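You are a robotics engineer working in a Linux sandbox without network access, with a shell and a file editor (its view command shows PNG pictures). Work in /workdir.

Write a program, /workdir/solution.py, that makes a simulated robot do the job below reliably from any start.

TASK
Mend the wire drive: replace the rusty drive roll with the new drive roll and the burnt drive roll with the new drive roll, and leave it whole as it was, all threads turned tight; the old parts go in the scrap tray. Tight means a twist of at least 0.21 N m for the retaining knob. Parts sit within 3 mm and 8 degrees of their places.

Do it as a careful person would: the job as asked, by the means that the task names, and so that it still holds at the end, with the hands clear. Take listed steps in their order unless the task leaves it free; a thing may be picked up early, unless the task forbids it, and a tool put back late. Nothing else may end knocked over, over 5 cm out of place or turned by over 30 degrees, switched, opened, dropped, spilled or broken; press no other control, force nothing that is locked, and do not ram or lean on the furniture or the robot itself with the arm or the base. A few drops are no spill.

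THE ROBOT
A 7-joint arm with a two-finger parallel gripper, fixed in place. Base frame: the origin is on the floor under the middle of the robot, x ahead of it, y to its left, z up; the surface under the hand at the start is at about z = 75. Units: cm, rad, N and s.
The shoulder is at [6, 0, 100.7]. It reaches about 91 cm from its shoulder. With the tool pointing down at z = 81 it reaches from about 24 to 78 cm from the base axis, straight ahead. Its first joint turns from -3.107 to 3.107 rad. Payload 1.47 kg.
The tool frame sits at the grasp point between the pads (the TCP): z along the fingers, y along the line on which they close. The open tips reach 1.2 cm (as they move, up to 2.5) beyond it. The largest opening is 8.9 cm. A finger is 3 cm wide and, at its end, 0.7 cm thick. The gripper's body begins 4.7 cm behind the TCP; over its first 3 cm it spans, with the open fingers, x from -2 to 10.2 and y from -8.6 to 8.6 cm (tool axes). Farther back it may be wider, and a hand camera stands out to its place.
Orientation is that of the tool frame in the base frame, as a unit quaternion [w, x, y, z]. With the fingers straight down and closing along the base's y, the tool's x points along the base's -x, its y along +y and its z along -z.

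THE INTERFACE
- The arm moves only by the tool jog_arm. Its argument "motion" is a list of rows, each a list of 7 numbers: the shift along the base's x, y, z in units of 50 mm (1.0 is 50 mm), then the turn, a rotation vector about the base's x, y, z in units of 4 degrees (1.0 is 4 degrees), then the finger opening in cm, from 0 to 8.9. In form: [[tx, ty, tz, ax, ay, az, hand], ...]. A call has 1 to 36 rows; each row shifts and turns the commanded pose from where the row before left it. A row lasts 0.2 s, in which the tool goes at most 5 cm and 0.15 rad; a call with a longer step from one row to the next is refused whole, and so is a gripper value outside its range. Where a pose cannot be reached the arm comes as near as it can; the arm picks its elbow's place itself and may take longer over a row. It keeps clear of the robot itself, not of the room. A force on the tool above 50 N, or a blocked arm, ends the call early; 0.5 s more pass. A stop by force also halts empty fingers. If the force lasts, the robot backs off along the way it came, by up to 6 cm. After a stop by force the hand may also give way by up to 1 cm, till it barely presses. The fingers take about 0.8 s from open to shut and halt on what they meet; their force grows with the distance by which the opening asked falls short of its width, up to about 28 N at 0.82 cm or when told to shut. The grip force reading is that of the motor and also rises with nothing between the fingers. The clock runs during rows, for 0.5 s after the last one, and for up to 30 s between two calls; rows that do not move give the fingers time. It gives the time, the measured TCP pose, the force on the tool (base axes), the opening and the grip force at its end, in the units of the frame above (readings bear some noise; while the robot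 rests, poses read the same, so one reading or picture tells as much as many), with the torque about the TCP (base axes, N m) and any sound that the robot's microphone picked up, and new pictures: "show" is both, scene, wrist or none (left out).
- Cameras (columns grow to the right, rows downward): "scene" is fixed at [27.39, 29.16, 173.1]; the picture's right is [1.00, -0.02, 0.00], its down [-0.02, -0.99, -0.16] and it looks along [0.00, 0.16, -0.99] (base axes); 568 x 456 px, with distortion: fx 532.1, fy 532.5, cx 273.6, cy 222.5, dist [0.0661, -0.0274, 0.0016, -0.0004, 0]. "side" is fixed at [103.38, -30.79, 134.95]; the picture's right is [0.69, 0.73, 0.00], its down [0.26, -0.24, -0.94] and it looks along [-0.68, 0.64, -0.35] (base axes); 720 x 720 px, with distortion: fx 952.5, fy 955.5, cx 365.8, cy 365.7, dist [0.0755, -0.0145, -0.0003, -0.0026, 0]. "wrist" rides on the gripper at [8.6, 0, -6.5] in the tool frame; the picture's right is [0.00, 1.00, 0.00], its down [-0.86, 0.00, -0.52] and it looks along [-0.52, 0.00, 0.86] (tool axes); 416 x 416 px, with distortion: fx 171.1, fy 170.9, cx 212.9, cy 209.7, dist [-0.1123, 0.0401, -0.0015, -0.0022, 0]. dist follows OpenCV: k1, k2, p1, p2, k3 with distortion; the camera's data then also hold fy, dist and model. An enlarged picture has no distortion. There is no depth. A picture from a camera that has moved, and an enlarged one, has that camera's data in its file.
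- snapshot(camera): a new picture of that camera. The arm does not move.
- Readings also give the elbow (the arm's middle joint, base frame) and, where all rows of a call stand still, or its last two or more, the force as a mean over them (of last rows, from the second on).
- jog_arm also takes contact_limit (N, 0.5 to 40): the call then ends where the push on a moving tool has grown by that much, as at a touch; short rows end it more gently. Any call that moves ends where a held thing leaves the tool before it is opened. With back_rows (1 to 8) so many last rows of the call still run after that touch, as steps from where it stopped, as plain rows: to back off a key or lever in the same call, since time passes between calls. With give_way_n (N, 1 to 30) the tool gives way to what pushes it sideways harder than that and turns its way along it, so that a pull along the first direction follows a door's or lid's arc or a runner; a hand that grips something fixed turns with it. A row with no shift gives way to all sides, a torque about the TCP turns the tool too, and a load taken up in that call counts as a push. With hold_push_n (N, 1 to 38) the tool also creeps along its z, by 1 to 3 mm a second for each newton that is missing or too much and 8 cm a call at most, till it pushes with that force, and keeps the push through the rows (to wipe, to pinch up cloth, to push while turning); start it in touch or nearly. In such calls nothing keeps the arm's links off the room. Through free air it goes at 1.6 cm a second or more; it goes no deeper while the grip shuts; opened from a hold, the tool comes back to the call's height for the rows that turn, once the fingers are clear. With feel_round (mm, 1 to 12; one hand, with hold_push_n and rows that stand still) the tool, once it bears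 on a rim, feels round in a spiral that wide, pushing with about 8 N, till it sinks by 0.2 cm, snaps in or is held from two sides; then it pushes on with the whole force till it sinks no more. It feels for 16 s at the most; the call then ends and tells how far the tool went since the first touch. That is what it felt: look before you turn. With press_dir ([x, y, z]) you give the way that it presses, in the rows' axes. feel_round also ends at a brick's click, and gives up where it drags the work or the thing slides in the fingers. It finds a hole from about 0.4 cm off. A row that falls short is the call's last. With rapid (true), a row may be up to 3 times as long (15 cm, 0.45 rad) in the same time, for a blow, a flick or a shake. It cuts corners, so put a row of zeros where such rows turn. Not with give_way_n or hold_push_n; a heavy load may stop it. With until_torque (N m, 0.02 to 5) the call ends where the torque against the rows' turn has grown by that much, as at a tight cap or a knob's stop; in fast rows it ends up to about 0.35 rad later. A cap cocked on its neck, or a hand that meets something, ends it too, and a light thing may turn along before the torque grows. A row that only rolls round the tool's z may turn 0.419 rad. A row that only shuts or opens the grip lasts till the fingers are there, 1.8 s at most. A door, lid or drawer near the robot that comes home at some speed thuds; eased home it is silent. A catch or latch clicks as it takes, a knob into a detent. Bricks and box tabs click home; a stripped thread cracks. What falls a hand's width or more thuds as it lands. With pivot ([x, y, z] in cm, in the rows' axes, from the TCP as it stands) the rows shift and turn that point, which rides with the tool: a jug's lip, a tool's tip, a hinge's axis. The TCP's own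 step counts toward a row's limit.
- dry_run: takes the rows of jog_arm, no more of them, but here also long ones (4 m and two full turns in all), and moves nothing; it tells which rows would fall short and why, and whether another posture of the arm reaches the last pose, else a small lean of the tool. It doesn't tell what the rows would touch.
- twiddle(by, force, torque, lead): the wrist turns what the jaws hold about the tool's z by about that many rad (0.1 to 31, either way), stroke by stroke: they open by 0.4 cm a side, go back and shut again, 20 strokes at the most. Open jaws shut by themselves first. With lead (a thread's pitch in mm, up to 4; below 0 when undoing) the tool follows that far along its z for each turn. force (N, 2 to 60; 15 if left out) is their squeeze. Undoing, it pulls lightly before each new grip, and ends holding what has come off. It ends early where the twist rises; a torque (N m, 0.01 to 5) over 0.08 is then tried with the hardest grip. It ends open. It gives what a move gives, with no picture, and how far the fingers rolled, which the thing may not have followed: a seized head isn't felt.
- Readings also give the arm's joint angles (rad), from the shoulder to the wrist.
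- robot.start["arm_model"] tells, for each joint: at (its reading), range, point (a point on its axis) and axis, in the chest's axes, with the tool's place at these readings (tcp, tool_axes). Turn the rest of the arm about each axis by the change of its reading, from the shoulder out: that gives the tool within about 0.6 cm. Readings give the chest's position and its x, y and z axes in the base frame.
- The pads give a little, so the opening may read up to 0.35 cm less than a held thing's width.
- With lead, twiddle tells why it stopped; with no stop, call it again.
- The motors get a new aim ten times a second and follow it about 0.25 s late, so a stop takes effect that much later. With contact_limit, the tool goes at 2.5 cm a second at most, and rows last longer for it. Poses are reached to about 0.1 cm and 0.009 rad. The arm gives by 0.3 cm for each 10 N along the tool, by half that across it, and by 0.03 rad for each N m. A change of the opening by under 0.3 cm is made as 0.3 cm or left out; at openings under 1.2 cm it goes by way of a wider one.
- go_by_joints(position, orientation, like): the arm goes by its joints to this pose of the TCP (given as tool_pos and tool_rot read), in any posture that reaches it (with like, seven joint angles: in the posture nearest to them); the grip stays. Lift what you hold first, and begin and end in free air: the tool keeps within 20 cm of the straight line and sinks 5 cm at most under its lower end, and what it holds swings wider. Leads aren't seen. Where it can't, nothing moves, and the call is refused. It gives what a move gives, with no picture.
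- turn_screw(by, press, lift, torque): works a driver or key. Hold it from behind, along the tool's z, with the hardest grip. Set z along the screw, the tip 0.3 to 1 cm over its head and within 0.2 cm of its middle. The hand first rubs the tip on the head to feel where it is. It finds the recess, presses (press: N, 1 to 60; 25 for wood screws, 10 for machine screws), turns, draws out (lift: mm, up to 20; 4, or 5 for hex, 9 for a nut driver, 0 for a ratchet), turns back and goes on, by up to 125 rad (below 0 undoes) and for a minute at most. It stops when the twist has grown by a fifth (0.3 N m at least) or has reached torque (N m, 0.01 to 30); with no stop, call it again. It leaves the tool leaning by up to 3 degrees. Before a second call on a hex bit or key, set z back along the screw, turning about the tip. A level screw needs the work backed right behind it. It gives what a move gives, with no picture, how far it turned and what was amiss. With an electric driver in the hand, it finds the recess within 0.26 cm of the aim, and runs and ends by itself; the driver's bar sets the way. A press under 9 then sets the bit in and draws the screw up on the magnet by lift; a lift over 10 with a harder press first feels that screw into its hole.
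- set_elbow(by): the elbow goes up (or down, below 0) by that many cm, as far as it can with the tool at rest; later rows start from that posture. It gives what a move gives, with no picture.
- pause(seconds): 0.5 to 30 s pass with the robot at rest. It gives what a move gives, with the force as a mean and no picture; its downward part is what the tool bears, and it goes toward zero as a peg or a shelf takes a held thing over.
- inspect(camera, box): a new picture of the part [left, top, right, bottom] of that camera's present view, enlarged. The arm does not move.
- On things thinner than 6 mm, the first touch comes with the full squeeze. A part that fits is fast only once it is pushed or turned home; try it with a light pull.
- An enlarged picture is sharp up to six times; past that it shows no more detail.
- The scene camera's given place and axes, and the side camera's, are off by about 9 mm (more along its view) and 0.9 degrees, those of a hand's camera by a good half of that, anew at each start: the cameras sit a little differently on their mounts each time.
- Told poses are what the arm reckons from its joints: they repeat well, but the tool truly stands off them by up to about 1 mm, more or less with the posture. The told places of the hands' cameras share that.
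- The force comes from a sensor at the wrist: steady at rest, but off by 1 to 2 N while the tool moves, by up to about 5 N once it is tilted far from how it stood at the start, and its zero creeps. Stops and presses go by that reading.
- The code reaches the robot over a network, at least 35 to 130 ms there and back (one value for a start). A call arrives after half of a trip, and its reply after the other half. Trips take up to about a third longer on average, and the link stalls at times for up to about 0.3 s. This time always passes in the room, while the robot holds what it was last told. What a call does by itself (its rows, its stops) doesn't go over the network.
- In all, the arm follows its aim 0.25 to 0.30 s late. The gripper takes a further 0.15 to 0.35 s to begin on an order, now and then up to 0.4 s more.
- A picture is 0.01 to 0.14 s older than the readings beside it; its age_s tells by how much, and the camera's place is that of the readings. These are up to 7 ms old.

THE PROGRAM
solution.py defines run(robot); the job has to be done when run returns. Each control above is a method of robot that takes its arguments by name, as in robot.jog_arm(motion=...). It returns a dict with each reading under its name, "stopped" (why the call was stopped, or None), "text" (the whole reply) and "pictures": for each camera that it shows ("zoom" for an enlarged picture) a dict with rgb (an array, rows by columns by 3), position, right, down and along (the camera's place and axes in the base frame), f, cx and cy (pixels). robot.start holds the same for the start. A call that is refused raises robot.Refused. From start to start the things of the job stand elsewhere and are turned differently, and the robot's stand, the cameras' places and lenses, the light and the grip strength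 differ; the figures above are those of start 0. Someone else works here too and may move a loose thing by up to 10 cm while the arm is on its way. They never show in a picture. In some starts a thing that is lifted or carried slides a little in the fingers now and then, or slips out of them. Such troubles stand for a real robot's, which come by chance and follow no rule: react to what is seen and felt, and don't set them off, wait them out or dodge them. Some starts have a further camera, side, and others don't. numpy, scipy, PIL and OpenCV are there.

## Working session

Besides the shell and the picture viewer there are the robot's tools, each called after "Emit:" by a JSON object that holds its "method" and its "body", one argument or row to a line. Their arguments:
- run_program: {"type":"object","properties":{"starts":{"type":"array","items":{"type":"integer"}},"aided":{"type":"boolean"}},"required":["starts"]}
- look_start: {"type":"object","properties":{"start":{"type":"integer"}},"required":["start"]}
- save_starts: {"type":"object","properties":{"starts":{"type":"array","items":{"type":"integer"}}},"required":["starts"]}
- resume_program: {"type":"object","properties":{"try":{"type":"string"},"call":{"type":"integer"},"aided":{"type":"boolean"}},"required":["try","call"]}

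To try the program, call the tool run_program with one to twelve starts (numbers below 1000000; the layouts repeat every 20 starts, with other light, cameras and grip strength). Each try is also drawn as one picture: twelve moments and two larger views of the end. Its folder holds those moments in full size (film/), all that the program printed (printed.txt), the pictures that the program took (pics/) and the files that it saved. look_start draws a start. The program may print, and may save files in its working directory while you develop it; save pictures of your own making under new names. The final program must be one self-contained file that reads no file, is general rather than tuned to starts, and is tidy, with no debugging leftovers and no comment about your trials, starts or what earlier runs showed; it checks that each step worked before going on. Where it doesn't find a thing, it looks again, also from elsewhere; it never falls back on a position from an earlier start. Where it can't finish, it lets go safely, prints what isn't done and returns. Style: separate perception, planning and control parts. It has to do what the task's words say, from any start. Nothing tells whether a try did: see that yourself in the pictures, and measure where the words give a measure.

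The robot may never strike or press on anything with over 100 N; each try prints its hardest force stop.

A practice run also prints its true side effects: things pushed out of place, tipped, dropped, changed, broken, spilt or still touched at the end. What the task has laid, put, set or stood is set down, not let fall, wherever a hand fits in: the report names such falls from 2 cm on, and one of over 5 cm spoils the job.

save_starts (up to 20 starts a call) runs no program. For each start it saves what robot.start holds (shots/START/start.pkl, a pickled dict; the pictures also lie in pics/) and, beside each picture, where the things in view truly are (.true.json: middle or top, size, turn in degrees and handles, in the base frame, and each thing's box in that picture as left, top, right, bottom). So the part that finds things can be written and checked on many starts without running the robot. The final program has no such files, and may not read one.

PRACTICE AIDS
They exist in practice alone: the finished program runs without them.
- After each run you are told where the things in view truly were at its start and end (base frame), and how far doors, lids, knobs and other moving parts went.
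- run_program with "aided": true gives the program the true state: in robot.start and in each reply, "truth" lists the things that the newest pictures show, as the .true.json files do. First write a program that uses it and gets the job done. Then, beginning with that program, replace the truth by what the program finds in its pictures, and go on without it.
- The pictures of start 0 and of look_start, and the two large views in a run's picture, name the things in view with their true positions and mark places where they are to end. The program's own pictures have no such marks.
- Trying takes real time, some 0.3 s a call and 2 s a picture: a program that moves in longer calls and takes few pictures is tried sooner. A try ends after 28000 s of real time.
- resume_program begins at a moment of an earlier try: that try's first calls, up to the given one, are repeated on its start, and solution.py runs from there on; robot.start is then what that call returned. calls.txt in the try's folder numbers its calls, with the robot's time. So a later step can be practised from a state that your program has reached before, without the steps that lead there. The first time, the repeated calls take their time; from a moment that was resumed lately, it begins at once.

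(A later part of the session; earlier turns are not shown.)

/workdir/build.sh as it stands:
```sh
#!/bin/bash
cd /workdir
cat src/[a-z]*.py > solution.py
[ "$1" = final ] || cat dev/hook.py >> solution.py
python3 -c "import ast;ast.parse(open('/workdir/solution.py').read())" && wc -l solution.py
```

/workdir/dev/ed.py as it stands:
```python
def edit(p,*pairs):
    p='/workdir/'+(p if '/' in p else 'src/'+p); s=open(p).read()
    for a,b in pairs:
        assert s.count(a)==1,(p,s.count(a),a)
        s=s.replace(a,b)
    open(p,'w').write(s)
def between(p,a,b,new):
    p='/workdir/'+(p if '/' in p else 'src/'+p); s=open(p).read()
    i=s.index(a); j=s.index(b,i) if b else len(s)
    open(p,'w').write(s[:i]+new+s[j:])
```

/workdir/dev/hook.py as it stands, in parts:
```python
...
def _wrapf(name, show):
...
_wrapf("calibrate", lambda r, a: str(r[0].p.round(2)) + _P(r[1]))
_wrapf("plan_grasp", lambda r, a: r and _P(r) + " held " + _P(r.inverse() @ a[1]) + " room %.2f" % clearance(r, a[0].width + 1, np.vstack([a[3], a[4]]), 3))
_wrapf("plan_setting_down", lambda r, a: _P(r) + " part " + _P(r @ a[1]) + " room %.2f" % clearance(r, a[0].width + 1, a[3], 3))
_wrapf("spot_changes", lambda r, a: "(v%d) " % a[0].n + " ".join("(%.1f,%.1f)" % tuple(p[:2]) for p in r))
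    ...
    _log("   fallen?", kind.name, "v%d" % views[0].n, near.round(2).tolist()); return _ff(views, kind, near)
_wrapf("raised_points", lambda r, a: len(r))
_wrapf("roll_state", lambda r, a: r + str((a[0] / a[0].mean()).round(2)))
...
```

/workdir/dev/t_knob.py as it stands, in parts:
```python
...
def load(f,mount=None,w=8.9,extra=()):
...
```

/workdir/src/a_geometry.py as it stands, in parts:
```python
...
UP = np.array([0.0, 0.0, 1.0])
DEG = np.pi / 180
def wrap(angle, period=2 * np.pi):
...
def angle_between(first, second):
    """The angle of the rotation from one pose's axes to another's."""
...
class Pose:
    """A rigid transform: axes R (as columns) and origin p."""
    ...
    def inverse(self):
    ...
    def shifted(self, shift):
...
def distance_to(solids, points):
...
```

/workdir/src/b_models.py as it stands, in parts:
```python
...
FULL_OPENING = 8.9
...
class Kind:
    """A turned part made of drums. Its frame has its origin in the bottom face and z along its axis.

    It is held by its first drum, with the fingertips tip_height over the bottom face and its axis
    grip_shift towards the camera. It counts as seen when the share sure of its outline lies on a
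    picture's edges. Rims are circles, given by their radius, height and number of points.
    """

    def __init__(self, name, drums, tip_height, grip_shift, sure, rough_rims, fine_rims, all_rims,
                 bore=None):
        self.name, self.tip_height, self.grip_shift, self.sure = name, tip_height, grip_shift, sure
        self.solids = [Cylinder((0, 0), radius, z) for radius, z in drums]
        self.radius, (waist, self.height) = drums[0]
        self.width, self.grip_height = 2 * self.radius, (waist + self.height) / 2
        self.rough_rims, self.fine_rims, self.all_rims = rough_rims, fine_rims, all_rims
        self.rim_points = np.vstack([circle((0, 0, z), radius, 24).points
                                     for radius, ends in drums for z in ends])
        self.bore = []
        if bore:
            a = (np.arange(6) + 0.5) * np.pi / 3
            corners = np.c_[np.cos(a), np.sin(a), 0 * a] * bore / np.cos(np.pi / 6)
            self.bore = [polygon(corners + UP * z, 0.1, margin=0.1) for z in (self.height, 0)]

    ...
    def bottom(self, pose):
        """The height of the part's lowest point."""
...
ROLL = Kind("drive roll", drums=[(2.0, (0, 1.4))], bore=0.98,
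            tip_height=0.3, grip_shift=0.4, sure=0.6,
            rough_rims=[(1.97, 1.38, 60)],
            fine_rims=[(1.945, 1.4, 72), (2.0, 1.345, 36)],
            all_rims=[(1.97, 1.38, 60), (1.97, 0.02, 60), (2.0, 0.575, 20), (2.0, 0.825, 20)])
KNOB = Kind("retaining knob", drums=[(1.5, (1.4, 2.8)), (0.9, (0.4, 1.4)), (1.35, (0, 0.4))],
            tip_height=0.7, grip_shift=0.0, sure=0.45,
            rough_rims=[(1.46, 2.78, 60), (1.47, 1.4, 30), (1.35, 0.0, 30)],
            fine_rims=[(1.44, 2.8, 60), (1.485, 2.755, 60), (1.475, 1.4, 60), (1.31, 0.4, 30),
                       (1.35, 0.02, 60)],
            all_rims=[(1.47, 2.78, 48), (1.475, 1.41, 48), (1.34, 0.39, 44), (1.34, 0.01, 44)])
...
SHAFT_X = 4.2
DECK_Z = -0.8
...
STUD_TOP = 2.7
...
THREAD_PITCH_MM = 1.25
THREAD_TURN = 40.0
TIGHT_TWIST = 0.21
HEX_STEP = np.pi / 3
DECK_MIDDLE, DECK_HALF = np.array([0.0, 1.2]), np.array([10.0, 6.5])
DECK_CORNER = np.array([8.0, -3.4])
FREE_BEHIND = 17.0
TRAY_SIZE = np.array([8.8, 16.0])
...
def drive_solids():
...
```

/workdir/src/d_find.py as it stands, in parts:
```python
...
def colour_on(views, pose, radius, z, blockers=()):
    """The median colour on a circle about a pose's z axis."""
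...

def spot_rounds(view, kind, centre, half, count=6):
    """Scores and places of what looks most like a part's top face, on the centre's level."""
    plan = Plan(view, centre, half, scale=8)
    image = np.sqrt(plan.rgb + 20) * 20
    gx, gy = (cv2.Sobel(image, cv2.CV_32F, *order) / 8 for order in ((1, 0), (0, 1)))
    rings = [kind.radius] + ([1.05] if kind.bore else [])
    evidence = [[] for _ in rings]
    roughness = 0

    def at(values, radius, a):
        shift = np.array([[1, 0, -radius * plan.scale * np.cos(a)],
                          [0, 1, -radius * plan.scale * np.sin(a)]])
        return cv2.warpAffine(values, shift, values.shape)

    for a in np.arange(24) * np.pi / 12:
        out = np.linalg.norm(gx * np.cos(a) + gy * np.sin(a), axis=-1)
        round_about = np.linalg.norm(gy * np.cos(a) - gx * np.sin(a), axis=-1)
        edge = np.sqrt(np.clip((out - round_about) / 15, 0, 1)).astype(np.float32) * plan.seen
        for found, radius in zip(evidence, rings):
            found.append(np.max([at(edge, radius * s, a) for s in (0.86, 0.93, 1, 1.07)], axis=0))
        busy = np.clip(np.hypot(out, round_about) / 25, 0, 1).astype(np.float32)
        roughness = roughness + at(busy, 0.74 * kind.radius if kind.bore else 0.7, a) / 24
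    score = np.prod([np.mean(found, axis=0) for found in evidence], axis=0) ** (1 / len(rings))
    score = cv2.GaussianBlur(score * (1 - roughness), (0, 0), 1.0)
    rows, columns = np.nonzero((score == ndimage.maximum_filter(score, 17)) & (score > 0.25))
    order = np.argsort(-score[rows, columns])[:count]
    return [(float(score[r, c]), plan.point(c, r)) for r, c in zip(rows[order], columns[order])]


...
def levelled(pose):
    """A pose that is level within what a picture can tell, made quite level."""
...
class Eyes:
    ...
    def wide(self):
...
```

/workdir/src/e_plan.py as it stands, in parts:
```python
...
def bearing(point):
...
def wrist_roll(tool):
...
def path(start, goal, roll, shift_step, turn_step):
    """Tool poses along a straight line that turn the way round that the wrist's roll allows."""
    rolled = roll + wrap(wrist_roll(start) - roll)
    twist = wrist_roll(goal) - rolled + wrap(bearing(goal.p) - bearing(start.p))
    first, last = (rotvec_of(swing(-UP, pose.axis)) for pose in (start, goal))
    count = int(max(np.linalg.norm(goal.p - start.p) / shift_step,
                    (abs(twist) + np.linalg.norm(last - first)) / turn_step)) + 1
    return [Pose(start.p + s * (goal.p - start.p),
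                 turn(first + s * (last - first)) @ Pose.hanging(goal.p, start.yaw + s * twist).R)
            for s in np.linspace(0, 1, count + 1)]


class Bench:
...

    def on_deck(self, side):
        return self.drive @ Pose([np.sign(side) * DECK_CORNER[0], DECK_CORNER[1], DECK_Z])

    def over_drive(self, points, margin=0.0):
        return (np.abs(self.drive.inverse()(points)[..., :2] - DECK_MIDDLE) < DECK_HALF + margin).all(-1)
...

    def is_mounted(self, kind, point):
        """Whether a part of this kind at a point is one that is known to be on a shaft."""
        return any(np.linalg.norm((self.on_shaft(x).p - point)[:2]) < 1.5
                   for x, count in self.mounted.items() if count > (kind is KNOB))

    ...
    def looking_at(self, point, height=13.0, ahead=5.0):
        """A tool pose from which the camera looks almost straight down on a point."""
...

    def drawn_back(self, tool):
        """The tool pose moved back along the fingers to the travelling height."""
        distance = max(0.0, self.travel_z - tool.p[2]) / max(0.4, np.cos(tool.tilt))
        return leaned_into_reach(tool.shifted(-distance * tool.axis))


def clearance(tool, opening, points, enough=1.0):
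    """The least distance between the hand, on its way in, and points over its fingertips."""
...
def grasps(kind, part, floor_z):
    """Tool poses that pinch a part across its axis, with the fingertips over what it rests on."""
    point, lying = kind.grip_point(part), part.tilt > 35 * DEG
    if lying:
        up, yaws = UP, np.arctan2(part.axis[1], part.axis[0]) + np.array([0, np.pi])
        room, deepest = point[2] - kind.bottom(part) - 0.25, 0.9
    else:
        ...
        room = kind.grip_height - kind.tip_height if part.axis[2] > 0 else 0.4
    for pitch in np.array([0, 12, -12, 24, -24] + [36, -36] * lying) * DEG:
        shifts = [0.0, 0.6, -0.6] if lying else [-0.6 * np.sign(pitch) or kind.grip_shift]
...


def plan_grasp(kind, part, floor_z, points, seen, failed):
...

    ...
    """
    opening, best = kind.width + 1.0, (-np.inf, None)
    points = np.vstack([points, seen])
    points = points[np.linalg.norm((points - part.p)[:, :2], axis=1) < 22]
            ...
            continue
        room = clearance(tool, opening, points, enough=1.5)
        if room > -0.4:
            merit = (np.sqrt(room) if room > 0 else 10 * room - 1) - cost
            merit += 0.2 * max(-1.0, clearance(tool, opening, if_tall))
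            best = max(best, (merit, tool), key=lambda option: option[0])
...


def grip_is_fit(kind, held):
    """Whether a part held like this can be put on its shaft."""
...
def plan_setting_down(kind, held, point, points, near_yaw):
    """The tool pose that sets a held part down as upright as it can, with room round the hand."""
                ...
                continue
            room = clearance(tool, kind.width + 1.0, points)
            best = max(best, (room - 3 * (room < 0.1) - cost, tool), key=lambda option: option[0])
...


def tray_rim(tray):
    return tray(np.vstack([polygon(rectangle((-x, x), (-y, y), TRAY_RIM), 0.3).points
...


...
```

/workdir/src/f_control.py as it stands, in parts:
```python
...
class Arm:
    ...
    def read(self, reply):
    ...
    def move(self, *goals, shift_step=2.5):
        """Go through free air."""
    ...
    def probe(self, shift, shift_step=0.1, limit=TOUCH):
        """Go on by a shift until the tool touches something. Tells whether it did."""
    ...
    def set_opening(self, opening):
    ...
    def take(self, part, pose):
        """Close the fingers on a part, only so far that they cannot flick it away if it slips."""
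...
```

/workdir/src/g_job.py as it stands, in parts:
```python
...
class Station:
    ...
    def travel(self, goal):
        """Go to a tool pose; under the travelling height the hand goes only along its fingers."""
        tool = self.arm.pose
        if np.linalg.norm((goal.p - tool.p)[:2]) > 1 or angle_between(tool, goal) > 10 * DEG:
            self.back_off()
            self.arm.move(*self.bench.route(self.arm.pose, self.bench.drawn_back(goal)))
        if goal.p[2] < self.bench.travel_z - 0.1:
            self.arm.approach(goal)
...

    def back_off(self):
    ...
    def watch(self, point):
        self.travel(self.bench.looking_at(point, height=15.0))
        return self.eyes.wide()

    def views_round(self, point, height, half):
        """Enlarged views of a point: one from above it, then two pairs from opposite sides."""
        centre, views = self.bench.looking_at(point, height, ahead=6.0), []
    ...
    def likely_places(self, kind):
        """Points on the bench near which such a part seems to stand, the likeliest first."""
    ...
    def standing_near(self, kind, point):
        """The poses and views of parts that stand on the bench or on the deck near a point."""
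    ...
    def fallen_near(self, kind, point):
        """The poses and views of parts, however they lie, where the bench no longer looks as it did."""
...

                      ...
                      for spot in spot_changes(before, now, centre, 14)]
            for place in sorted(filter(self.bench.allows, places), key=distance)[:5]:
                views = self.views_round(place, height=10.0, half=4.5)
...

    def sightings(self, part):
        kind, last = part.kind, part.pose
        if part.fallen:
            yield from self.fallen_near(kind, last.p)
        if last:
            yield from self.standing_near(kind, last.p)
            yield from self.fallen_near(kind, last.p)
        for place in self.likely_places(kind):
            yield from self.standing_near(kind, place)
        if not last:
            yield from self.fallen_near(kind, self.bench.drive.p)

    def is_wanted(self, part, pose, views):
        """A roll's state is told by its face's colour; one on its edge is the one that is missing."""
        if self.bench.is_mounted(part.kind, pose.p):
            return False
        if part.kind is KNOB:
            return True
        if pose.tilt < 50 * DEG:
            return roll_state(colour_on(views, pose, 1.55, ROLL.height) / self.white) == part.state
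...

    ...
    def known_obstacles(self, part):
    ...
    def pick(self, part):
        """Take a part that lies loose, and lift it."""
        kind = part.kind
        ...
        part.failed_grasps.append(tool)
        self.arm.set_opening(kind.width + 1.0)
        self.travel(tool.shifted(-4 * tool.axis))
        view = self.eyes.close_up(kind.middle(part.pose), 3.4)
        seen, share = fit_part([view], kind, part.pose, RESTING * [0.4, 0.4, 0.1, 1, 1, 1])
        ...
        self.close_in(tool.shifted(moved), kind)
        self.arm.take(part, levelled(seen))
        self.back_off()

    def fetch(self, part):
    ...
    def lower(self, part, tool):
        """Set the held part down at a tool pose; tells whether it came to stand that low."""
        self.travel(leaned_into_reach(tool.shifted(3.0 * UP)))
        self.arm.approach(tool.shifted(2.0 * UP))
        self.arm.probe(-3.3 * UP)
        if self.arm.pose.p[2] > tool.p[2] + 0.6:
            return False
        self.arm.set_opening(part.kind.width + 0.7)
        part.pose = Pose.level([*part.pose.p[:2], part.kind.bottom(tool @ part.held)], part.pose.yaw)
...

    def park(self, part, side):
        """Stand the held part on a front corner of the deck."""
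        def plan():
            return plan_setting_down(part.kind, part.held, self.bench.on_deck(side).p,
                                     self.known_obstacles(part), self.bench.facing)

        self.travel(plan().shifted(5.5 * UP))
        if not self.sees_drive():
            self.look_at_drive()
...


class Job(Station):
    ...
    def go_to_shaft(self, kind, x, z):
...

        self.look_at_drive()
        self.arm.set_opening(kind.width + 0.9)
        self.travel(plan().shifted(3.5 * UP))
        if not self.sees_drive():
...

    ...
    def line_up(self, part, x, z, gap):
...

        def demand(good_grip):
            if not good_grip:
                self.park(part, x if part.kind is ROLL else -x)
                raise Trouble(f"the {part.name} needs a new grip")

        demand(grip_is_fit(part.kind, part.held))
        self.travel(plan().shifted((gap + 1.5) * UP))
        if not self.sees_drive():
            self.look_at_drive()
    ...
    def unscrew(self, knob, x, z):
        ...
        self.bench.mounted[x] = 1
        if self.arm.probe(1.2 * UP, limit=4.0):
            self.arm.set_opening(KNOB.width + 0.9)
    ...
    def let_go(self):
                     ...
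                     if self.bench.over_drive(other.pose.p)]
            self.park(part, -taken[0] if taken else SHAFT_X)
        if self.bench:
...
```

View /workdir/pics/t.png

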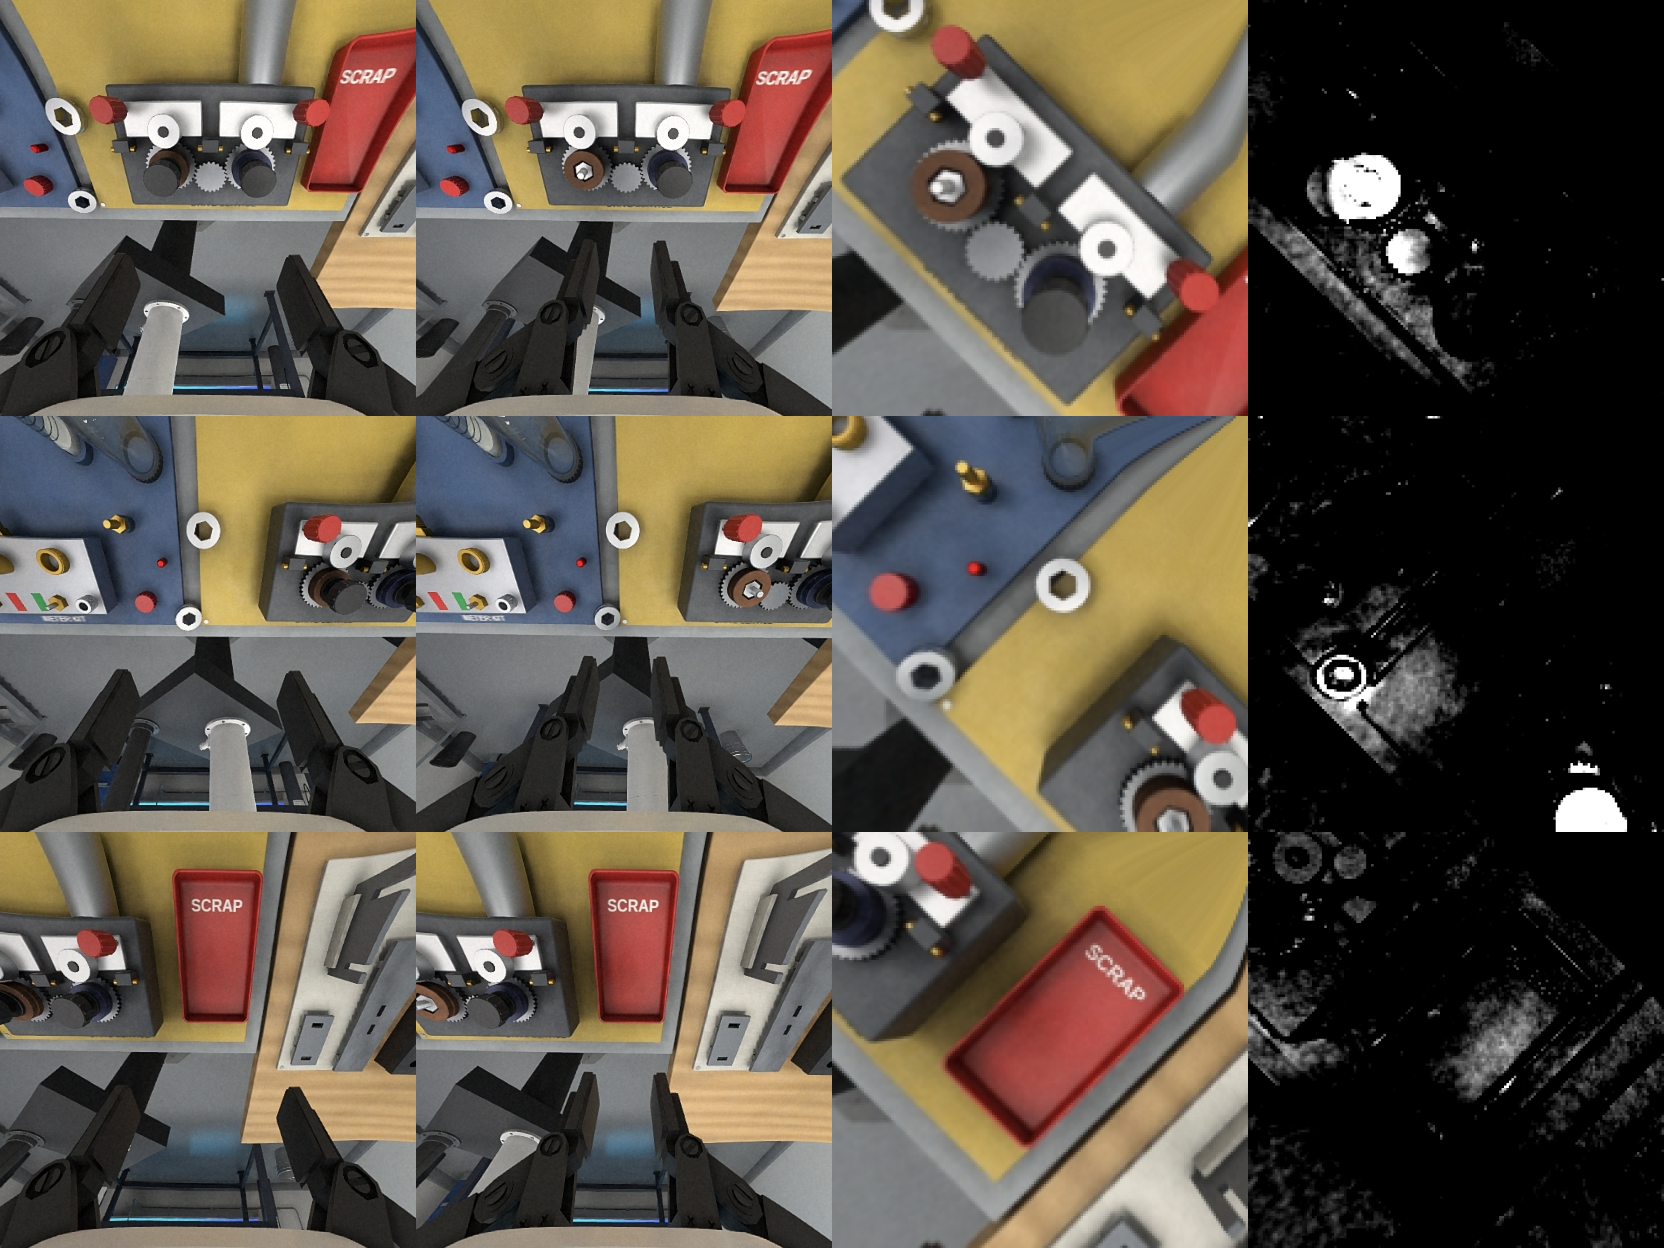

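```bash
cd /workdir && for s in 017_start4 017_start7 017_start13 019_start0; do echo == $s; grep -n "calibrate\|come off\|torque\|fit_held\|> park\|> mount_knob" runs/$s/log.txt | cut -c1-230 | head -24; done; grep -B6 -A12 "come off" runs/019_start0/log.txt | cut -c1-330 | head -40
```

```text
== 017_start4
25:  24.7    calibrate v7 [ 0.3  -0.12  0.51][31.48 52.31 80.74 y0.3 t0.2] 0.2s
55: 235.5    arm [27.28 52.26 87.06 y-99.1 t0.4] w 3.0 F [0.2, 0.0, -0.5] Mz 0.01 j7 -2.964 it has come off its thread and is still held
63: 250.1 > park retaining knob 4.2
71: 260.9    fit_held v14 [-0.05 0.08 3.61 y85.6 t1.7] 0.61 1.0s
114: 306.4    fit_held v18 [0.41 0.01 2.74 y89.9 t0.2] 0.82 0.2s
175: 375.0    fit_held v28 [0.38 0.03 2.82 y92.1 t0.4] 0.96 0.2s
178: 377.7    fit_held v29 [0.36 0.03 2.79 y92.1 t0.2] 0.95 0.2s
198: 396.4 > mount_knob retaining knob -4.2
237: 422.7    fit_held v39 [-0.05 -0.01 3.23 y136.2 t0.3] 0.71 1.0s
240: 426.3    fit_held v40 [-0.07 0.04 3.28 y136.3 t0.0] 0.78 0.2s
250: 597.2    arm [27.25 52.25 85.63 y77.3 t0.5] w 4.39 F [-0.1, 0.4, -0.2] Mz -0.01 j7 0.017 the twist at the wrist rose to the torque asked for
297: 811.6    arm [35.73 52.25 87.23 y-119.9 t0.4] w 3.0 F [0.0, 0.1, -0.6] Mz 0.0 j7 -2.782 it has come off its thread and is still held
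303: 816.4 > park retaining knob -4.2
311: 825.9    fit_held v49 [0.00 0.01 3.73 y95.8 t1.4] 0.65 1.0s
352: 869.4    fit_held v53 [0.41 -0.00 2.73 y90.1 t0.0] 0.94 0.2s
413: 945.0    fit_held v63 [0.45 0.02 2.70 y-150.6 t0.5] 0.94 0.2s
416: 947.7    fit_held v64 [0.43 -0.00 2.71 y-150.7 t0.4] 0.94 0.2s
436: 966.3 > mount_knob retaining knob 4.2
475: 993.4    fit_held v74 [-0.04 0.02 3.24 y37.3 t0.2] 0.75 1.0s
478: 997.0    fit_held v75 [-0.04 0.02 3.27 y37.3 t0.3] 0.80 0.2s
488:1159.6    arm [35.64 52.31 85.50 y-47.4 t0.4] w 4.39 F [0.0, 0.0, -0.7] Mz 0.0 j7 1.901 the twist at the wrist rose to the torque asked for
== 017_start7
25:  25.4    calibrate v7 [ 0.12 -0.63  0.81][31.40 47.33 80.70 y0.1 t0.1] 0.2s
59: 236.3    arm [27.24 47.29 86.88 y-99.5 t0.7] w 2.99 F [0.4, 0.0, -0.4] Mz -0.01 j7 -3.026 it has come off its thread and is still held
67: 250.9 > park retaining knob 4.2
73: 260.1    fit_held v14 [-0.02 -0.06 3.43 y93.5 t0.8] 0.60 1.0s
114: 303.8    fit_held v18 [0.36 -0.07 2.70 y90.0 t0.1] 0.88 0.2s
189: 385.5    fit_held v28 [0.32 -0.05 2.76 y158.8 t0.1] 0.94 0.2s
192: 388.4    fit_held v29 [0.31 -0.04 2.75 y158.7 t0.1] 0.94 0.1s
212: 406.6 > mount_knob retaining knob -4.2
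251: 432.6    fit_held v39 [-0.02 -0.03 3.28 y131.4 t0.6] 0.72 1.0s
254: 436.3    fit_held v40 [-0.05 0.00 3.29 y131.4 t0.4] 0.71 1.0s
264: 608.0    arm [27.26 47.33 85.69 y72.0 t0.4] w 4.41 F [0.2, -0.1, 0.1] Mz 0.0 j7 0.052 the twist at the wrist rose to the torque asked for
307: 821.3    arm [35.74 47.22 86.83 y-108.4 t0.7] w 2.99 F [0.4, -0.5, -0.1] Mz -0.01 j7 -3.002 it has come off its thread and is still held
315: 835.8 > park retaining knob -4.2
321: 843.1    fit_held v49 [-0.05 -0.02 3.39 y90.2 t1.3] 0.75 1.0s
362: 887.1    fit_held v53 [0.33 -0.05 2.76 y90.0 t0.4] 0.96 0.2s
423: 958.8    fit_held v63 [0.50 -0.05 2.75 y87.9 t0.5] 0.94 0.2s
426: 961.7    fit_held v64 [0.49 -0.03 2.78 y87.9 t0.4] 0.94 0.2s
446: 980.2 > mount_knob retaining knob 4.2
485:1006.3    fit_held v74 [-0.01 -0.05 3.22 y42.5 t0.2] 0.75 0.2s
488:1008.9    fit_held v75 [-0.01 -0.05 3.23 y42.6 t0.2] 0.76 0.2s
498:1180.3    arm [35.64 47.34 85.62 y70.6 t0.7] w 4.41 F [0.7, -0.2, 0.2] Mz -0.01 j7 -0.059 the twist at the wrist rose to the torque asked for
== 017_start13
29:  28.8    calibrate v9 [-0.63  0.33  1.38][26.56 57.26 80.76 y0.6 t0.2] 0.2s
59: 244.9    arm [22.32 57.20 86.98 y-99.1 t1.1] w 3.01 F [-0.3, 0.0, -0.6] Mz -0.01 j7 -2.869 it has come off its thread and is still held
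67: 259.8 > park retaining knob 4.2
75: 270.6    fit_held v16 [-0.05 0.00 3.51 y90.4 t1.0] 0.80 0.2s
112: 312.6    fit_held v20 [0.37 0.04 2.74 y90.0 t0.3] 0.81 0.2s
181: 395.7    fit_held v30 [0.38 0.07 2.69 y169.5 t0.0] 0.94 0.1s
184: 398.8    fit_held v31 [0.37 0.05 2.72 y169.5 t0.0] 0.93 0.2s
204: 418.6 > mount_knob retaining knob -4.2
243: 446.7    fit_held v41 [-0.03 0.05 3.25 y134.1 t0.1] 0.75 1.0s
246: 450.5    fit_held v42 [-0.03 0.06 3.25 y134.1 t0.2] 0.76 0.2s
256: 625.7    arm [22.34 57.26 85.55 y69.9 t0.9] w 4.4 F [0.0, -0.5, 0.5] Mz 0.0 j7 0.239 the twist at the wrist rose to the torque asked for
303: 847.6    arm [30.70 57.20 86.91 y-108.0 t0.1] w 3.01 F [-0.2, -0.1, 0.2] Mz -0.01 j7 -2.883 it has come off its thread and is still held
311: 862.5 > park retaining knob -4.2
319: 871.5    fit_held v51 [-0.07 0.08 3.38 y86.8 t1.1] 0.77 0.2s
360: 916.9    fit_held v55 [0.42 0.03 2.75 y89.8 t0.2] 0.96 0.2s
423: 992.4    fit_held v65 [0.93 0.02 3.04 y96.1 t24.0] 0.88 0.1s
424: 992.4 > park new drive roll 4.2
436:1005.4    fit_held v67 [0.98 0.02 3.06 y96.1 t23.8] 0.86 0.2s
494:1063.6    fit_held v74 [0.43 0.04 2.76 y150.8 t0.2] 0.94 0.1s
497:1066.5    fit_held v75 [0.44 0.03 2.77 y150.8 t0.2] 0.96 0.2s
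517:1085.7 > mount_knob retaining knob 4.2
556:1114.1    fit_held v85 [-0.01 -0.00 3.12 y37.1 t0.5] 0.73 1.0s
559:1117.9    fit_held v86 [-0.04 0.01 3.15 y35.1 t0.5] 0.77 0.2s
569:1294.8    arm [30.68 57.20 85.54 y71.3 t0.7] w 4.4 F [-0.2, -0.3, 0.5] Mz 0.0 j7 0.086 the twist at the wrist rose to the torque asked for
== 019_start0
25:  25.2    calibrate v7 [0.09 0.56 0.81][26.60 52.29 80.78 y-0.0 t0.2] 0.2s
61: 242.0    arm [22.44 52.35 86.76 y-99.5 t0.7] w 2.94 g 27.9 F [0.1, 0.1, -0.2] Mz 0.0 j7 -2.882 it has come off its thread and is still held
69: 256.5 > park retaining knob 4.2
  50.6    arm [22.41 52.27 85.38 y90.0 t0.2] w 3.88 g 0.1 F [0.0, 0.1, 0.0] Mz 0.0 j7 -0.463 
  50.6       text joints allow a turn about the tool's z of: [2.793, -2.793]
 117.2    arm [22.39 52.35 85.74 y-129.9 t0.6] w 4.43 g 0.1 F [0.2, 0.1, -0.3] Mz 0.0 j7 -2.501 
 117.2       text mean force: [0.31, 0.16, -0.19] | fingers rolled: -15.01 | strokes: 6
 180.8    arm [22.37 52.25 86.02 y-99.8 t0.8] w 4.43 g 0.2 F [-0.1, -0.1, -0.3] Mz -0.01 j7 -2.901 
 180.8       text mean force: [0.06, 0.04, -0.23] | fingers rolled: -13.09 | strokes: 5
 242.0    arm [22.44 52.35 86.76 y-99.5 t0.7] w 2.94 g 27.9 F [0.1, 0.1, -0.2] Mz 0.0 j7 -2.882 it has come off its thread and is still held
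 242.0       text fingers rolled: -12.566 | strokes: 5
 244.9    arm [22.41 52.31 88.01 y-99.5 t0.7] w 2.94 g 17.3 F [0.1, -0.1, -0.3] Mz 0.0 j7 -2.894 
 244.9       text joints allow a turn about the tool's z of: [6.283, -0.349]
 252.7    arm [22.47 52.37 89.75 y-4.1 t0.6] w 2.94 g 17.9 F [0.4, 0.3, -0.2] Mz 0.01 j7 1.415 
 252.7       text joints allow a turn about the tool's z of: [1.745, -5.061]
 256.5    arm [22.44 52.36 90.43 y-99.6 t0.7] w 2.94 g 17.3 F [0.1, 0.0, -0.1] Mz 0.0 j7 3.019 
 256.5       text mean force: [0.25, -0.06, -0.15] | joints allow a turn about the tool's z of: [0.0, -6.283]
 256.5 > park retaining knob 4.2
 256.5    plan_setting_down v15 [34.63 48.89 83.13 y130.0 t0.1] part [34.58 48.89 79.99 y40.0 t0.0] room 1.09 0.1s
 260.8    arm [29.48 50.33 89.64 y33.7 t0.4] w 2.94 g 17.4 F [0.0, -0.1, -0.4] Mz 0.01 j7 0.649 
 260.8       text joints allow a turn about the tool's z of: [2.618, -4.189]
 260.8 DROP retaining knob [29.47 50.37 86.50 y-56.3 t0.2]
```

```bash
cd /workdir && cat > /tmp/e1.py <<'E'
exec(open('/workdir/dev/ed.py').read())
edit('b_models.py',
("THREAD_TURN = 40.0\n", ""),
("DECK_CORNER = np.array([8.0, -3.4])\n", "DECK_CORNER = np.array([8.0, -3.4, DECK_Z])\nKNOB_STAND = np.array([0.0, 5.4, -0.2])\n"),
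("""    It is held by its first drum, with the fingertips tip_height over the bottom face and its axis
    grip_shift towards the camera. It counts as seen when the share sure of its outline lies on a
    picture's edges. Rims are circles, given by their radius, height and number of points.
    \"\"\"

    def __init__(self, name, drums, tip_height, grip_shift, sure, rough_rims, fine_rims, all_rims,
                 bore=None):
""", """    It is held by its first drum, with the fingertips tip_height over the bottom face and its axis
    grip_shift towards the camera; the fingers pass it at the opening wide. It counts as seen when
    the share sure of its outline lies on a picture's edges. Rims are circles, given by their
    radius, height and number of points.
    \"\"\"

    def __init__(self, name, drums, tip_height, grip_shift, wide, sure, rough_rims, fine_rims,
                 all_rims, bore=None):
"""),
("""        self.name, self.tip_height, self.grip_shift, self.sure = name, tip_height, grip_shift, sure
""", """        self.name, self.sure = name, sure
        self.tip_height, self.grip_shift, self.wide = tip_height, grip_shift, wide
"""),
("tip_height=0.3, grip_shift=0.4, sure=0.6", "tip_height=0.3, grip_shift=0.4, wide=4.9, sure=0.6"),
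("tip_height=0.7, grip_shift=0.0, sure=0.45", "tip_height=0.7, grip_shift=0.0, wide=3.7, sure=0.45"),
)
edit('d_find.py',
("def spot_rounds(", '''def is_black(colour):
    return colour.max() < 0.6 and np.ptp(colour) < 0.35 * colour.mean()


def spot_rounds('''))
edit('e_plan.py',
("""    rolled = roll + wrap(wrist_roll(start) - roll)
    twist = wrist_roll(goal) - rolled + wrap(bearing(goal.p) - bearing(start.p))
""", """    rolling = wrist_roll(goal) - roll - wrap(wrist_roll(start) - roll)
    if abs(wrap(rolling)) < 5 * DEG:
        rolling = wrap(rolling)
    twist = rolling + wrap(bearing(goal.p) - bearing(start.p))
"""),
("""    def on_deck(self, side):
        return self.drive @ Pose([np.sign(side) * DECK_CORNER[0], DECK_CORNER[1], DECK_Z])

""", ""),
("""    def is_mounted(self, kind, point):
""", '''    def has_room_for(self, kind, pose):
        """Whether a part could lie like this, neither in the drive nor under the bench."""
        depth = -distance_to(drive_solids(), (self.drive.inverse() @ pose)(kind.rim_points)).min()
        return depth < 0.6 and kind.bottom(pose) > self.floor_z - 1.8

    def is_mounted(self, kind, point):
'''),
("""    def drawn_back(self, tool):
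""", '''    def hop(self, start, goal, load):
        """Tool poses that take an upright knob low between its stand and a shaft, or None."""
        ends = [self.drive.inverse() @ end @ load.held for end in (start, goal)]
        near, far = sorted(ends, key=lambda end: np.linalg.norm((end.p - KNOB_STAND)[:2]))
        if (load.kind is KNOB and max(end.tilt for end in (start, goal, *ends)) < 8 * DEG
                and np.linalg.norm((near.p - KNOB_STAND)[:2]) < 1
                and np.hypot(abs(far.p[0]) - SHAFT_X, far.p[1]) < 1):
            return [tool.shifted(UP * max(0.0, STUD_TOP + 0.6 - end.p[2]))
                    for tool, end in zip((start, goal), ends)]
        return None

    def drawn_back(self, tool):
'''),
("[36, -36] * lying)", "[36, -36] * bool(lying))"),
("opening, best = kind.width + 1.0, (-np.inf, None)\n", "best = (-np.inf, None)\n"),
("room = clearance(tool, opening, points, enough=1.5)", "room = clearance(tool, kind.wide, points, enough=1.5)"),
("clearance(tool, opening, if_tall)", "clearance(tool, kind.wide, if_tall)"),
("room = clearance(tool, kind.width + 1.0, points)", "room = clearance(tool, kind.wide, points)"),
("def tray_rim(tray):", '''def deck_corner(side):
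    return DECK_CORNER * [np.sign(side), 1, 1]


def tray_rim(tray):'''),
)
edit('g_job.py',
("""        tool = self.arm.pose
        if np.linalg.norm((goal.p - tool.p)[:2]) > 1 or angle_between(tool, goal) > 10 * DEG:
            self.back_off()
""", """        tool, load = self.arm.pose, self.arm.load
        hop = load and self.bench.hop(tool, goal, load)
        if hop:
            self.arm.move(*hop, shift_step=1.0)
        elif np.linalg.norm((goal.p - tool.p)[:2]) > 1 or angle_between(tool, goal) > 10 * DEG:
            self.back_off()
"""),
('''"""Go to a tool pose; under the travelling height the hand goes only along its fingers."""''',
 '''"""Go to a tool pose over the things, and come down on it with care."""'''),
("""        self.travel(self.bench.looking_at(point, height=15.0))
        return self.eyes.wide()
""", """        self.travel(self.bench.looking_at(point, height=15.0))
        if self.arm.opening < FULL_OPENING - 0.3:
            self.arm.set_opening(FULL_OPENING)
        return self.eyes.wide()
"""),
("key=distance)[:5]:", "key=distance)[:8]:"),
("""        if part.fallen:
            yield from self.fallen_near(kind, last.p)
        if last:
            yield from self.standing_near(kind, last.p)
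            yield from self.fallen_near(kind, last.p)
        for place in self.likely_places(kind):
            yield from self.standing_near(kind, place)
""", """        if last:
            for search in (self.standing_near, self.fallen_near)[::-1 if part.fallen else 1]:
                yield from search(kind, last.p)
        for place in self.likely_places(kind) if kind is ROLL else []:
            yield from self.standing_near(kind, place)
"""),
("""        if self.bench.is_mounted(part.kind, pose.p):
            return False
        if part.kind is KNOB:
            return True
""", """        if self.bench.is_mounted(part.kind, pose.p) or not self.bench.has_room_for(part.kind, pose):
            return False
        if part.kind is KNOB:
            return is_black(colour_on(views, pose, 1.0, KNOB.grip_height) / self.white)
"""),
('"""Take a part that lies loose, and lift it."""', '"""Take hold of a part that lies loose."""'),
("""        self.arm.set_opening(kind.width + 1.0)
        self.travel(tool.shifted(-4 * tool.axis))
""", """        self.travel(self.bench.drawn_back(tool))
        self.arm.set_opening(kind.wide)
        self.travel(tool.shifted(-4 * tool.axis))
"""),
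("""        self.arm.take(part, levelled(seen))
        self.back_off()
""", """        self.arm.take(part, levelled(seen))
"""),
("""        self.arm.probe(-3.3 * UP)
        if self.arm.pose.p[2] > tool.p[2] + 0.6:
            return False
""", """        if not self.arm.probe(-3.3 * UP) or self.arm.pose.p[2] > tool.p[2] + 0.6:
            return False
"""),
("tells whether it came to stand that low.", "tells whether it came to stand there."),
('''    def park(self, part, side):
        """Stand the held part on a front corner of the deck."""
        def plan():
            return plan_setting_down(part.kind, part.held, self.bench.on_deck(side).p,
                                     self.known_obstacles(part), self.bench.facing)

        self.travel(plan().shifted(5.5 * UP))
''', '''    def park(self, part, spot):
        """Stand the held part on a spot of the drive."""
        def plan():
            return plan_setting_down(part.kind, part.held, self.bench.drive(spot),
                                     self.known_obstacles(part), self.bench.facing)

        self.travel(plan().shifted(3.5 * UP))
'''),
("self.arm.set_opening(kind.width + 0.9)\n        self.travel(plan()", "self.arm.set_opening(kind.width + 0.9)\n        self.travel(plan()"),
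("self.park(part, x if part.kind is ROLL else -x)", "self.park(part, deck_corner(x))"),
("""        self.travel(plan().shifted((gap + 1.5) * UP))
""", """        self.travel(plan().shifted((gap + 0.5) * UP))
"""),
("if self.arm.probe(1.2 * UP, limit=4.0):", "if self.arm.probe(0.8 * UP, limit=4.0):"),
("""        self.back_off()
        self.park(knob, -x)
""", """        self.park(knob, KNOB_STAND if grip_is_fit(KNOB, knob.held) else deck_corner(-x))
"""),
("self.park(part, -taken[0] if taken else SHAFT_X)", "self.park(part, deck_corner(-taken[0] if taken else 1))"),
)
edit('dev/hook.py',
('_wrapf("raised_points"', '_wrapf("is_black", lambda r, a: str(r) + str(a[0].round(2)))\n_wrapf("raised_points"'),
("a[0].width + 1, np.vstack", "a[0].wide, np.vstack"), ("a[0].width + 1, a[3]", "a[0].wide, a[3]"))
E
python3 /tmp/e1.py && ./build.sh
```

```text
1978 solution.py
```

```bash
cd /workdir && cat > /tmp/e2.py <<'E'
exec(open('/workdir/dev/ed.py').read())
edit('g_job.py',("""        self.travel(self.bench.drawn_back(tool))
        self.arm.set_opening(kind.wide)
""","""        self.arm.set_opening(kind.wide)
"""))
E
python3 /tmp/e2.py && ./build.sh
```

```text
1977 solution.py
```

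Emit:
{"method": "run_program", "body": {
  "starts": [9,10,0,12]
}}

```text
start 9: the program ran to its end; ended at 1267 s after 341 calls; force stops 0; side effects: none; picture: runs/020_start9/film.png
truly, at the start (base frame, cm): new drive roll middle [15.7, 45.1, 75.7], turned 5.0 degrees; new drive roll middle [14.4, 55.9, 75.7], turned 90.0 degrees; retaining knob middle [27.3, 52.3, 83.6], turned 0.0 degrees; retaining knob middle [35.7, 52.3, 83.6], turned 0.0 degrees; rusty drive roll middle [27.3, 52.3, 81.5], turned 0.0 degrees; burnt drive roll middle [35.7, 52.3, 81.5], turned 0.0 degrees; scrap tray top [49.1, 56.0, 75.4], turned 0.0 degrees; red valve knob middle [5.2, 48.0, 75.9], turned 0.0 degrees; red float middle [8.3, 53.5, 75.9], turned 0.0 degrees; hose tail middle [4.3, 58.0, 77.5], turned 0.0 degrees; flow meter block middle [-10.0, 53.0, 78.3], turned 0.0 degrees; tube cover middle [7.5, 64.0, 80.1], turned 0.0 degrees; flow tube middle [1.0, 64.8, 79.2], turned 0.0 degrees; wire drive middle [31.5, 56.5, 79.8], turned 0.0 degrees; pressure gauge middle [-10.0, 64.5, 77.5], turned 0.0 degrees
truly, at the end (base frame, cm): new drive roll middle [35.7, 52.3, 81.5], turned 120.0 degrees; new drive roll middle [27.4, 52.3, 81.5], turned 120.0 degrees; retaining knob middle [27.3, 52.3, 83.6], turned -13.0 degrees; retaining knob middle [35.7, 52.3, 83.6], turned -11.0 degrees; rusty drive roll middle [49.0, 59.0, 76.1], turned -70.0 degrees; burnt drive roll middle [48.9, 53.3, 76.1], turned -60.0 degrees; scrap tray top [49.1, 56.0, 75.4], turned 0.0 degrees; wire drive middle [31.5, 56.5, 79.8], turned 0.0 degrees; scrap tray middle [49.1, 56.0, 76.2], turned 0.0 degrees; red float middle [8.3, 53.5, 75.9], turned 0.0 degrees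; red valve knob middle [5.2, 48.0, 75.9], turned 0.0 degrees; tube cover middle [7.5, 64.0, 80.1], turned 0.0 degrees; hose tail middle [4.3, 58.0, 77.5], turned 0.0 degrees; wire drive leaflet middle [33.5, 79.2, 87.3], turned 0.0 degrees; bracket top middle [64.2, 44.5, 76.3], turned 90.0 degrees; bracket web middle [64.2, 59.0, 78.1], turned 90.0 degrees
the rusty drive roll slipped out of the fingers; trying again
 clock 1267.3

start 10: the program ran to its end; ended at 1254 s after 325 calls; force stops 0; side effects: none; picture: runs/020_start10/film.png
truly, at the start (base frame, cm): new drive roll middle [13.0, 42.2, 75.3], turned -82.0 degrees; new drive roll middle [1.4, 46.6, 75.7], turned 58.0 degrees; retaining knob middle [17.3, 52.3, 83.6], turned 0.0 degrees; retaining knob middle [25.7, 52.3, 83.6], turned 0.0 degrees; rusty drive roll middle [17.3, 52.3, 81.5], turned 0.0 degrees; burnt drive roll middle [25.7, 52.3, 81.5], turned 0.0 degrees; scrap tray top [39.1, 56.0, 75.4], turned 0.0 degrees; bracket top middle [54.2, 44.5, 76.3], turned 90.0 degrees; scrap tray middle [39.1, 56.0, 76.2], turned 0.0 degrees; bracket foot middle [63.2, 48.5, 76.3], turned 90.0 degrees; bracket web middle [54.2, 59.0, 78.1], turned 90.0 degrees; wire drive middle [21.5, 56.5, 79.8], turned 0.0 degrees
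truly, at the end (base frame, cm): new drive roll middle [25.7, 52.3, 81.5], turned -61.0 degrees; new drive roll middle [17.3, 52.3, 81.5], turned -180.0 degrees; retaining knob middle [17.3, 52.3, 83.6], turned 124.0 degrees; retaining knob middle [25.7, 52.3, 83.6], turned -14.0 degrees; rusty drive roll middle [39.2, 58.9, 76.1], turned -70.0 degrees; burnt drive roll middle [39.1, 53.3, 76.1], turned -59.0 degrees; scrap tray top [39.1, 56.0, 75.4], turned 0.0 degrees; wire drive middle [21.5, 56.5, 79.8], turned 0.0 degrees; scrap tray middle [39.1, 56.0, 76.2], turned 0.0 degrees; red float middle [-1.7, 53.5, 75.9], turned 0.0 degrees; red valve knob middle [-4.8, 48.0, 75.9], turned 0.0 degrees; tube cover middle [-2.5, 64.0, 80.1], turned 0.0 degrees; hose tail middle [-5.7, 58.0, 77.5], turned 0.0 degrees; wire drive leaflet middle [23.5, 79.2, 87.3], turned 0.0 degrees; bracket top middle [54.2, 44.5, 76.3], turned 90.0 degrees; bracket web middle [54.2, 59.0, 78.1], turned 90.0 degrees
 clock 1254.3

start 0: the program ran to its end; ended at 1236 s after 332 calls; force stops 0; side effects: none; picture: runs/020_start0/film.png
truly, at the start (base frame, cm): new drive roll middle [11.8, 41.4, 74.7], turned 65.0 degrees; new drive roll middle [11.7, 60.4, 75.7], turned 58.0 degrees; retaining knob middle [22.3, 52.3, 83.6], turned 0.0 degrees; retaining knob middle [30.7, 52.3, 83.6], turned 0.0 degrees; rusty drive roll middle [22.3, 52.3, 81.5], turned 0.0 degrees; burnt drive roll middle [30.7, 52.3, 81.5], turned 0.0 degrees; scrap tray top [44.1, 56.0, 75.4], turned 0.0 degrees; red valve knob middle [0.2, 48.0, 75.9], turned 0.0 degrees; red float middle [3.3, 53.5, 75.9], turned 0.0 degrees; tube cover middle [2.5, 64.0, 80.1], turned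 0.0 degrees; hose tail middle [-0.7, 58.0, 77.5], turned 0.0 degrees; flow tube middle [-4.0, 64.8, 79.2], turned 0.0 degrees; flow meter block middle [-15.0, 53.0, 78.3], turned 0.0 degrees; pressure gauge middle [-15.0, 64.5, 77.5], turned 0.0 degrees; wire drive middle [26.5, 56.5, 79.8], turned 0.0 degrees; sintered filter middle [-21.2, 62.0, 75.9], turned 0.0 degrees
truly, at the end (base frame, cm): new drive roll middle [22.3, 52.3, 81.5], turned 60.0 degrees; new drive roll middle [30.8, 52.3, 81.5], turned 180.0 degrees; retaining knob middle [22.3, 52.3, 83.6], turned 15.0 degrees; retaining knob middle [30.7, 52.3, 83.6], turned 13.0 degrees; rusty drive roll middle [43.9, 58.9, 76.1], turned 70.0 degrees; burnt drive roll middle [44.0, 53.1, 76.1], turned -61.0 degrees; scrap tray top [44.1, 56.0, 75.4], turned 0.0 degrees; wire drive middle [26.5, 56.5, 79.8], turned 0.0 degrees; scrap tray middle [44.1, 56.0, 76.2], turned 0.0 degrees; red float middle [3.3, 53.5, 75.9], turned 0.0 degrees; red valve knob middle [0.2, 48.0, 75.9], turned 0.0 degrees; tube cover middle [2.5, 64.0, 80.1], turned 0.0 degrees; hose tail middle [-0.7, 58.0, 77.5], turned 0.0 degrees; wire drive leaflet middle [28.5, 79.2, 87.3], turned 0.0 degrees; bracket top middle [59.2, 44.5, 76.3], turned 90.0 degrees; bracket web middle [59.2, 59.0, 78.1], turned 90.0 degrees
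 clock 1236.2

start 12: the program ran to its end; ended at 1248 s after 328 calls; force stops 0; side effects: none; picture: runs/020_start12/film.png
truly, at the start (base frame, cm): new drive roll middle [25.7, 31.3, 75.5], turned -52.0 degrees; new drive roll middle [35.9, 37.8, 75.7], turned -119.0 degrees; retaining knob middle [42.1, 24.7, 83.6], turned -45.0 degrees; retaining knob middle [48.1, 18.8, 83.6], turned -45.0 degrees; rusty drive roll middle [42.1, 24.7, 81.5], turned -45.0 degrees; burnt drive roll middle [48.1, 18.8, 81.5], turned -45.0 degrees; scrap tray top [60.2, 11.9, 75.4], turned -45.0 degrees; wire drive middle [48.1, 24.7, 79.8], turned -45.0 degrees; scrap tray middle [60.2, 11.9, 76.2], turned -45.0 degrees; wire drive leaflet middle [65.5, 39.1, 87.3], turned -46.0 degrees; bracket web middle [73.0, 3.4, 78.1], turned 45.0 degrees; bracket top middle [62.7, -6.9, 76.3], turned 45.0 degrees; red float middle [29.6, 39.0, 75.9], turned -45.0 degrees; tube cover middle [36.4, 47.0, 80.1], turned -45.0 degrees; red valve knob middle [23.5, 37.3, 75.9], turned -45.0 degrees; hose tail middle [29.9, 45.0, 77.5], turned -45.0 degrees
truly, at the end (base frame, cm): new drive roll middle [48.0, 18.8, 81.5], turned -165.0 degrees; new drive roll middle [42.1, 24.7, 81.5], turned 135.0 degrees; retaining knob middle [42.1, 24.7, 83.6], turned 118.0 degrees; retaining knob middle [48.0, 18.8, 83.6], turned -72.0 degrees; rusty drive roll middle [62.3, 14.0, 76.1], turned -110.0 degrees; burnt drive roll middle [58.2, 9.9, 76.1], turned -100.0 degrees; scrap tray top [60.2, 12.0, 75.4], turned -45.0 degrees; wire drive middle [48.0, 24.7, 79.8], turned -45.0 degrees; scrap tray middle [60.2, 12.0, 76.2], turned -45.0 degrees; red float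 middle [29.6, 39.0, 75.9], turned -45.0 degrees; red valve knob middle [23.5, 37.3, 75.9], turned -45.0 degrees; tube cover middle [36.4, 47.0, 80.1], turned -45.0 degrees; hose tail middle [29.9, 45.0, 77.5], turned -45.0 degrees; wire drive leaflet middle [65.5, 39.1, 87.3], turned -46.0 degrees; bracket top middle [62.7, -6.9, 76.3], turned 45.0 degrees; bracket web middle [73.0, 3.4, 78.1], turned 45.0 degrees
 clock 1248.3
```

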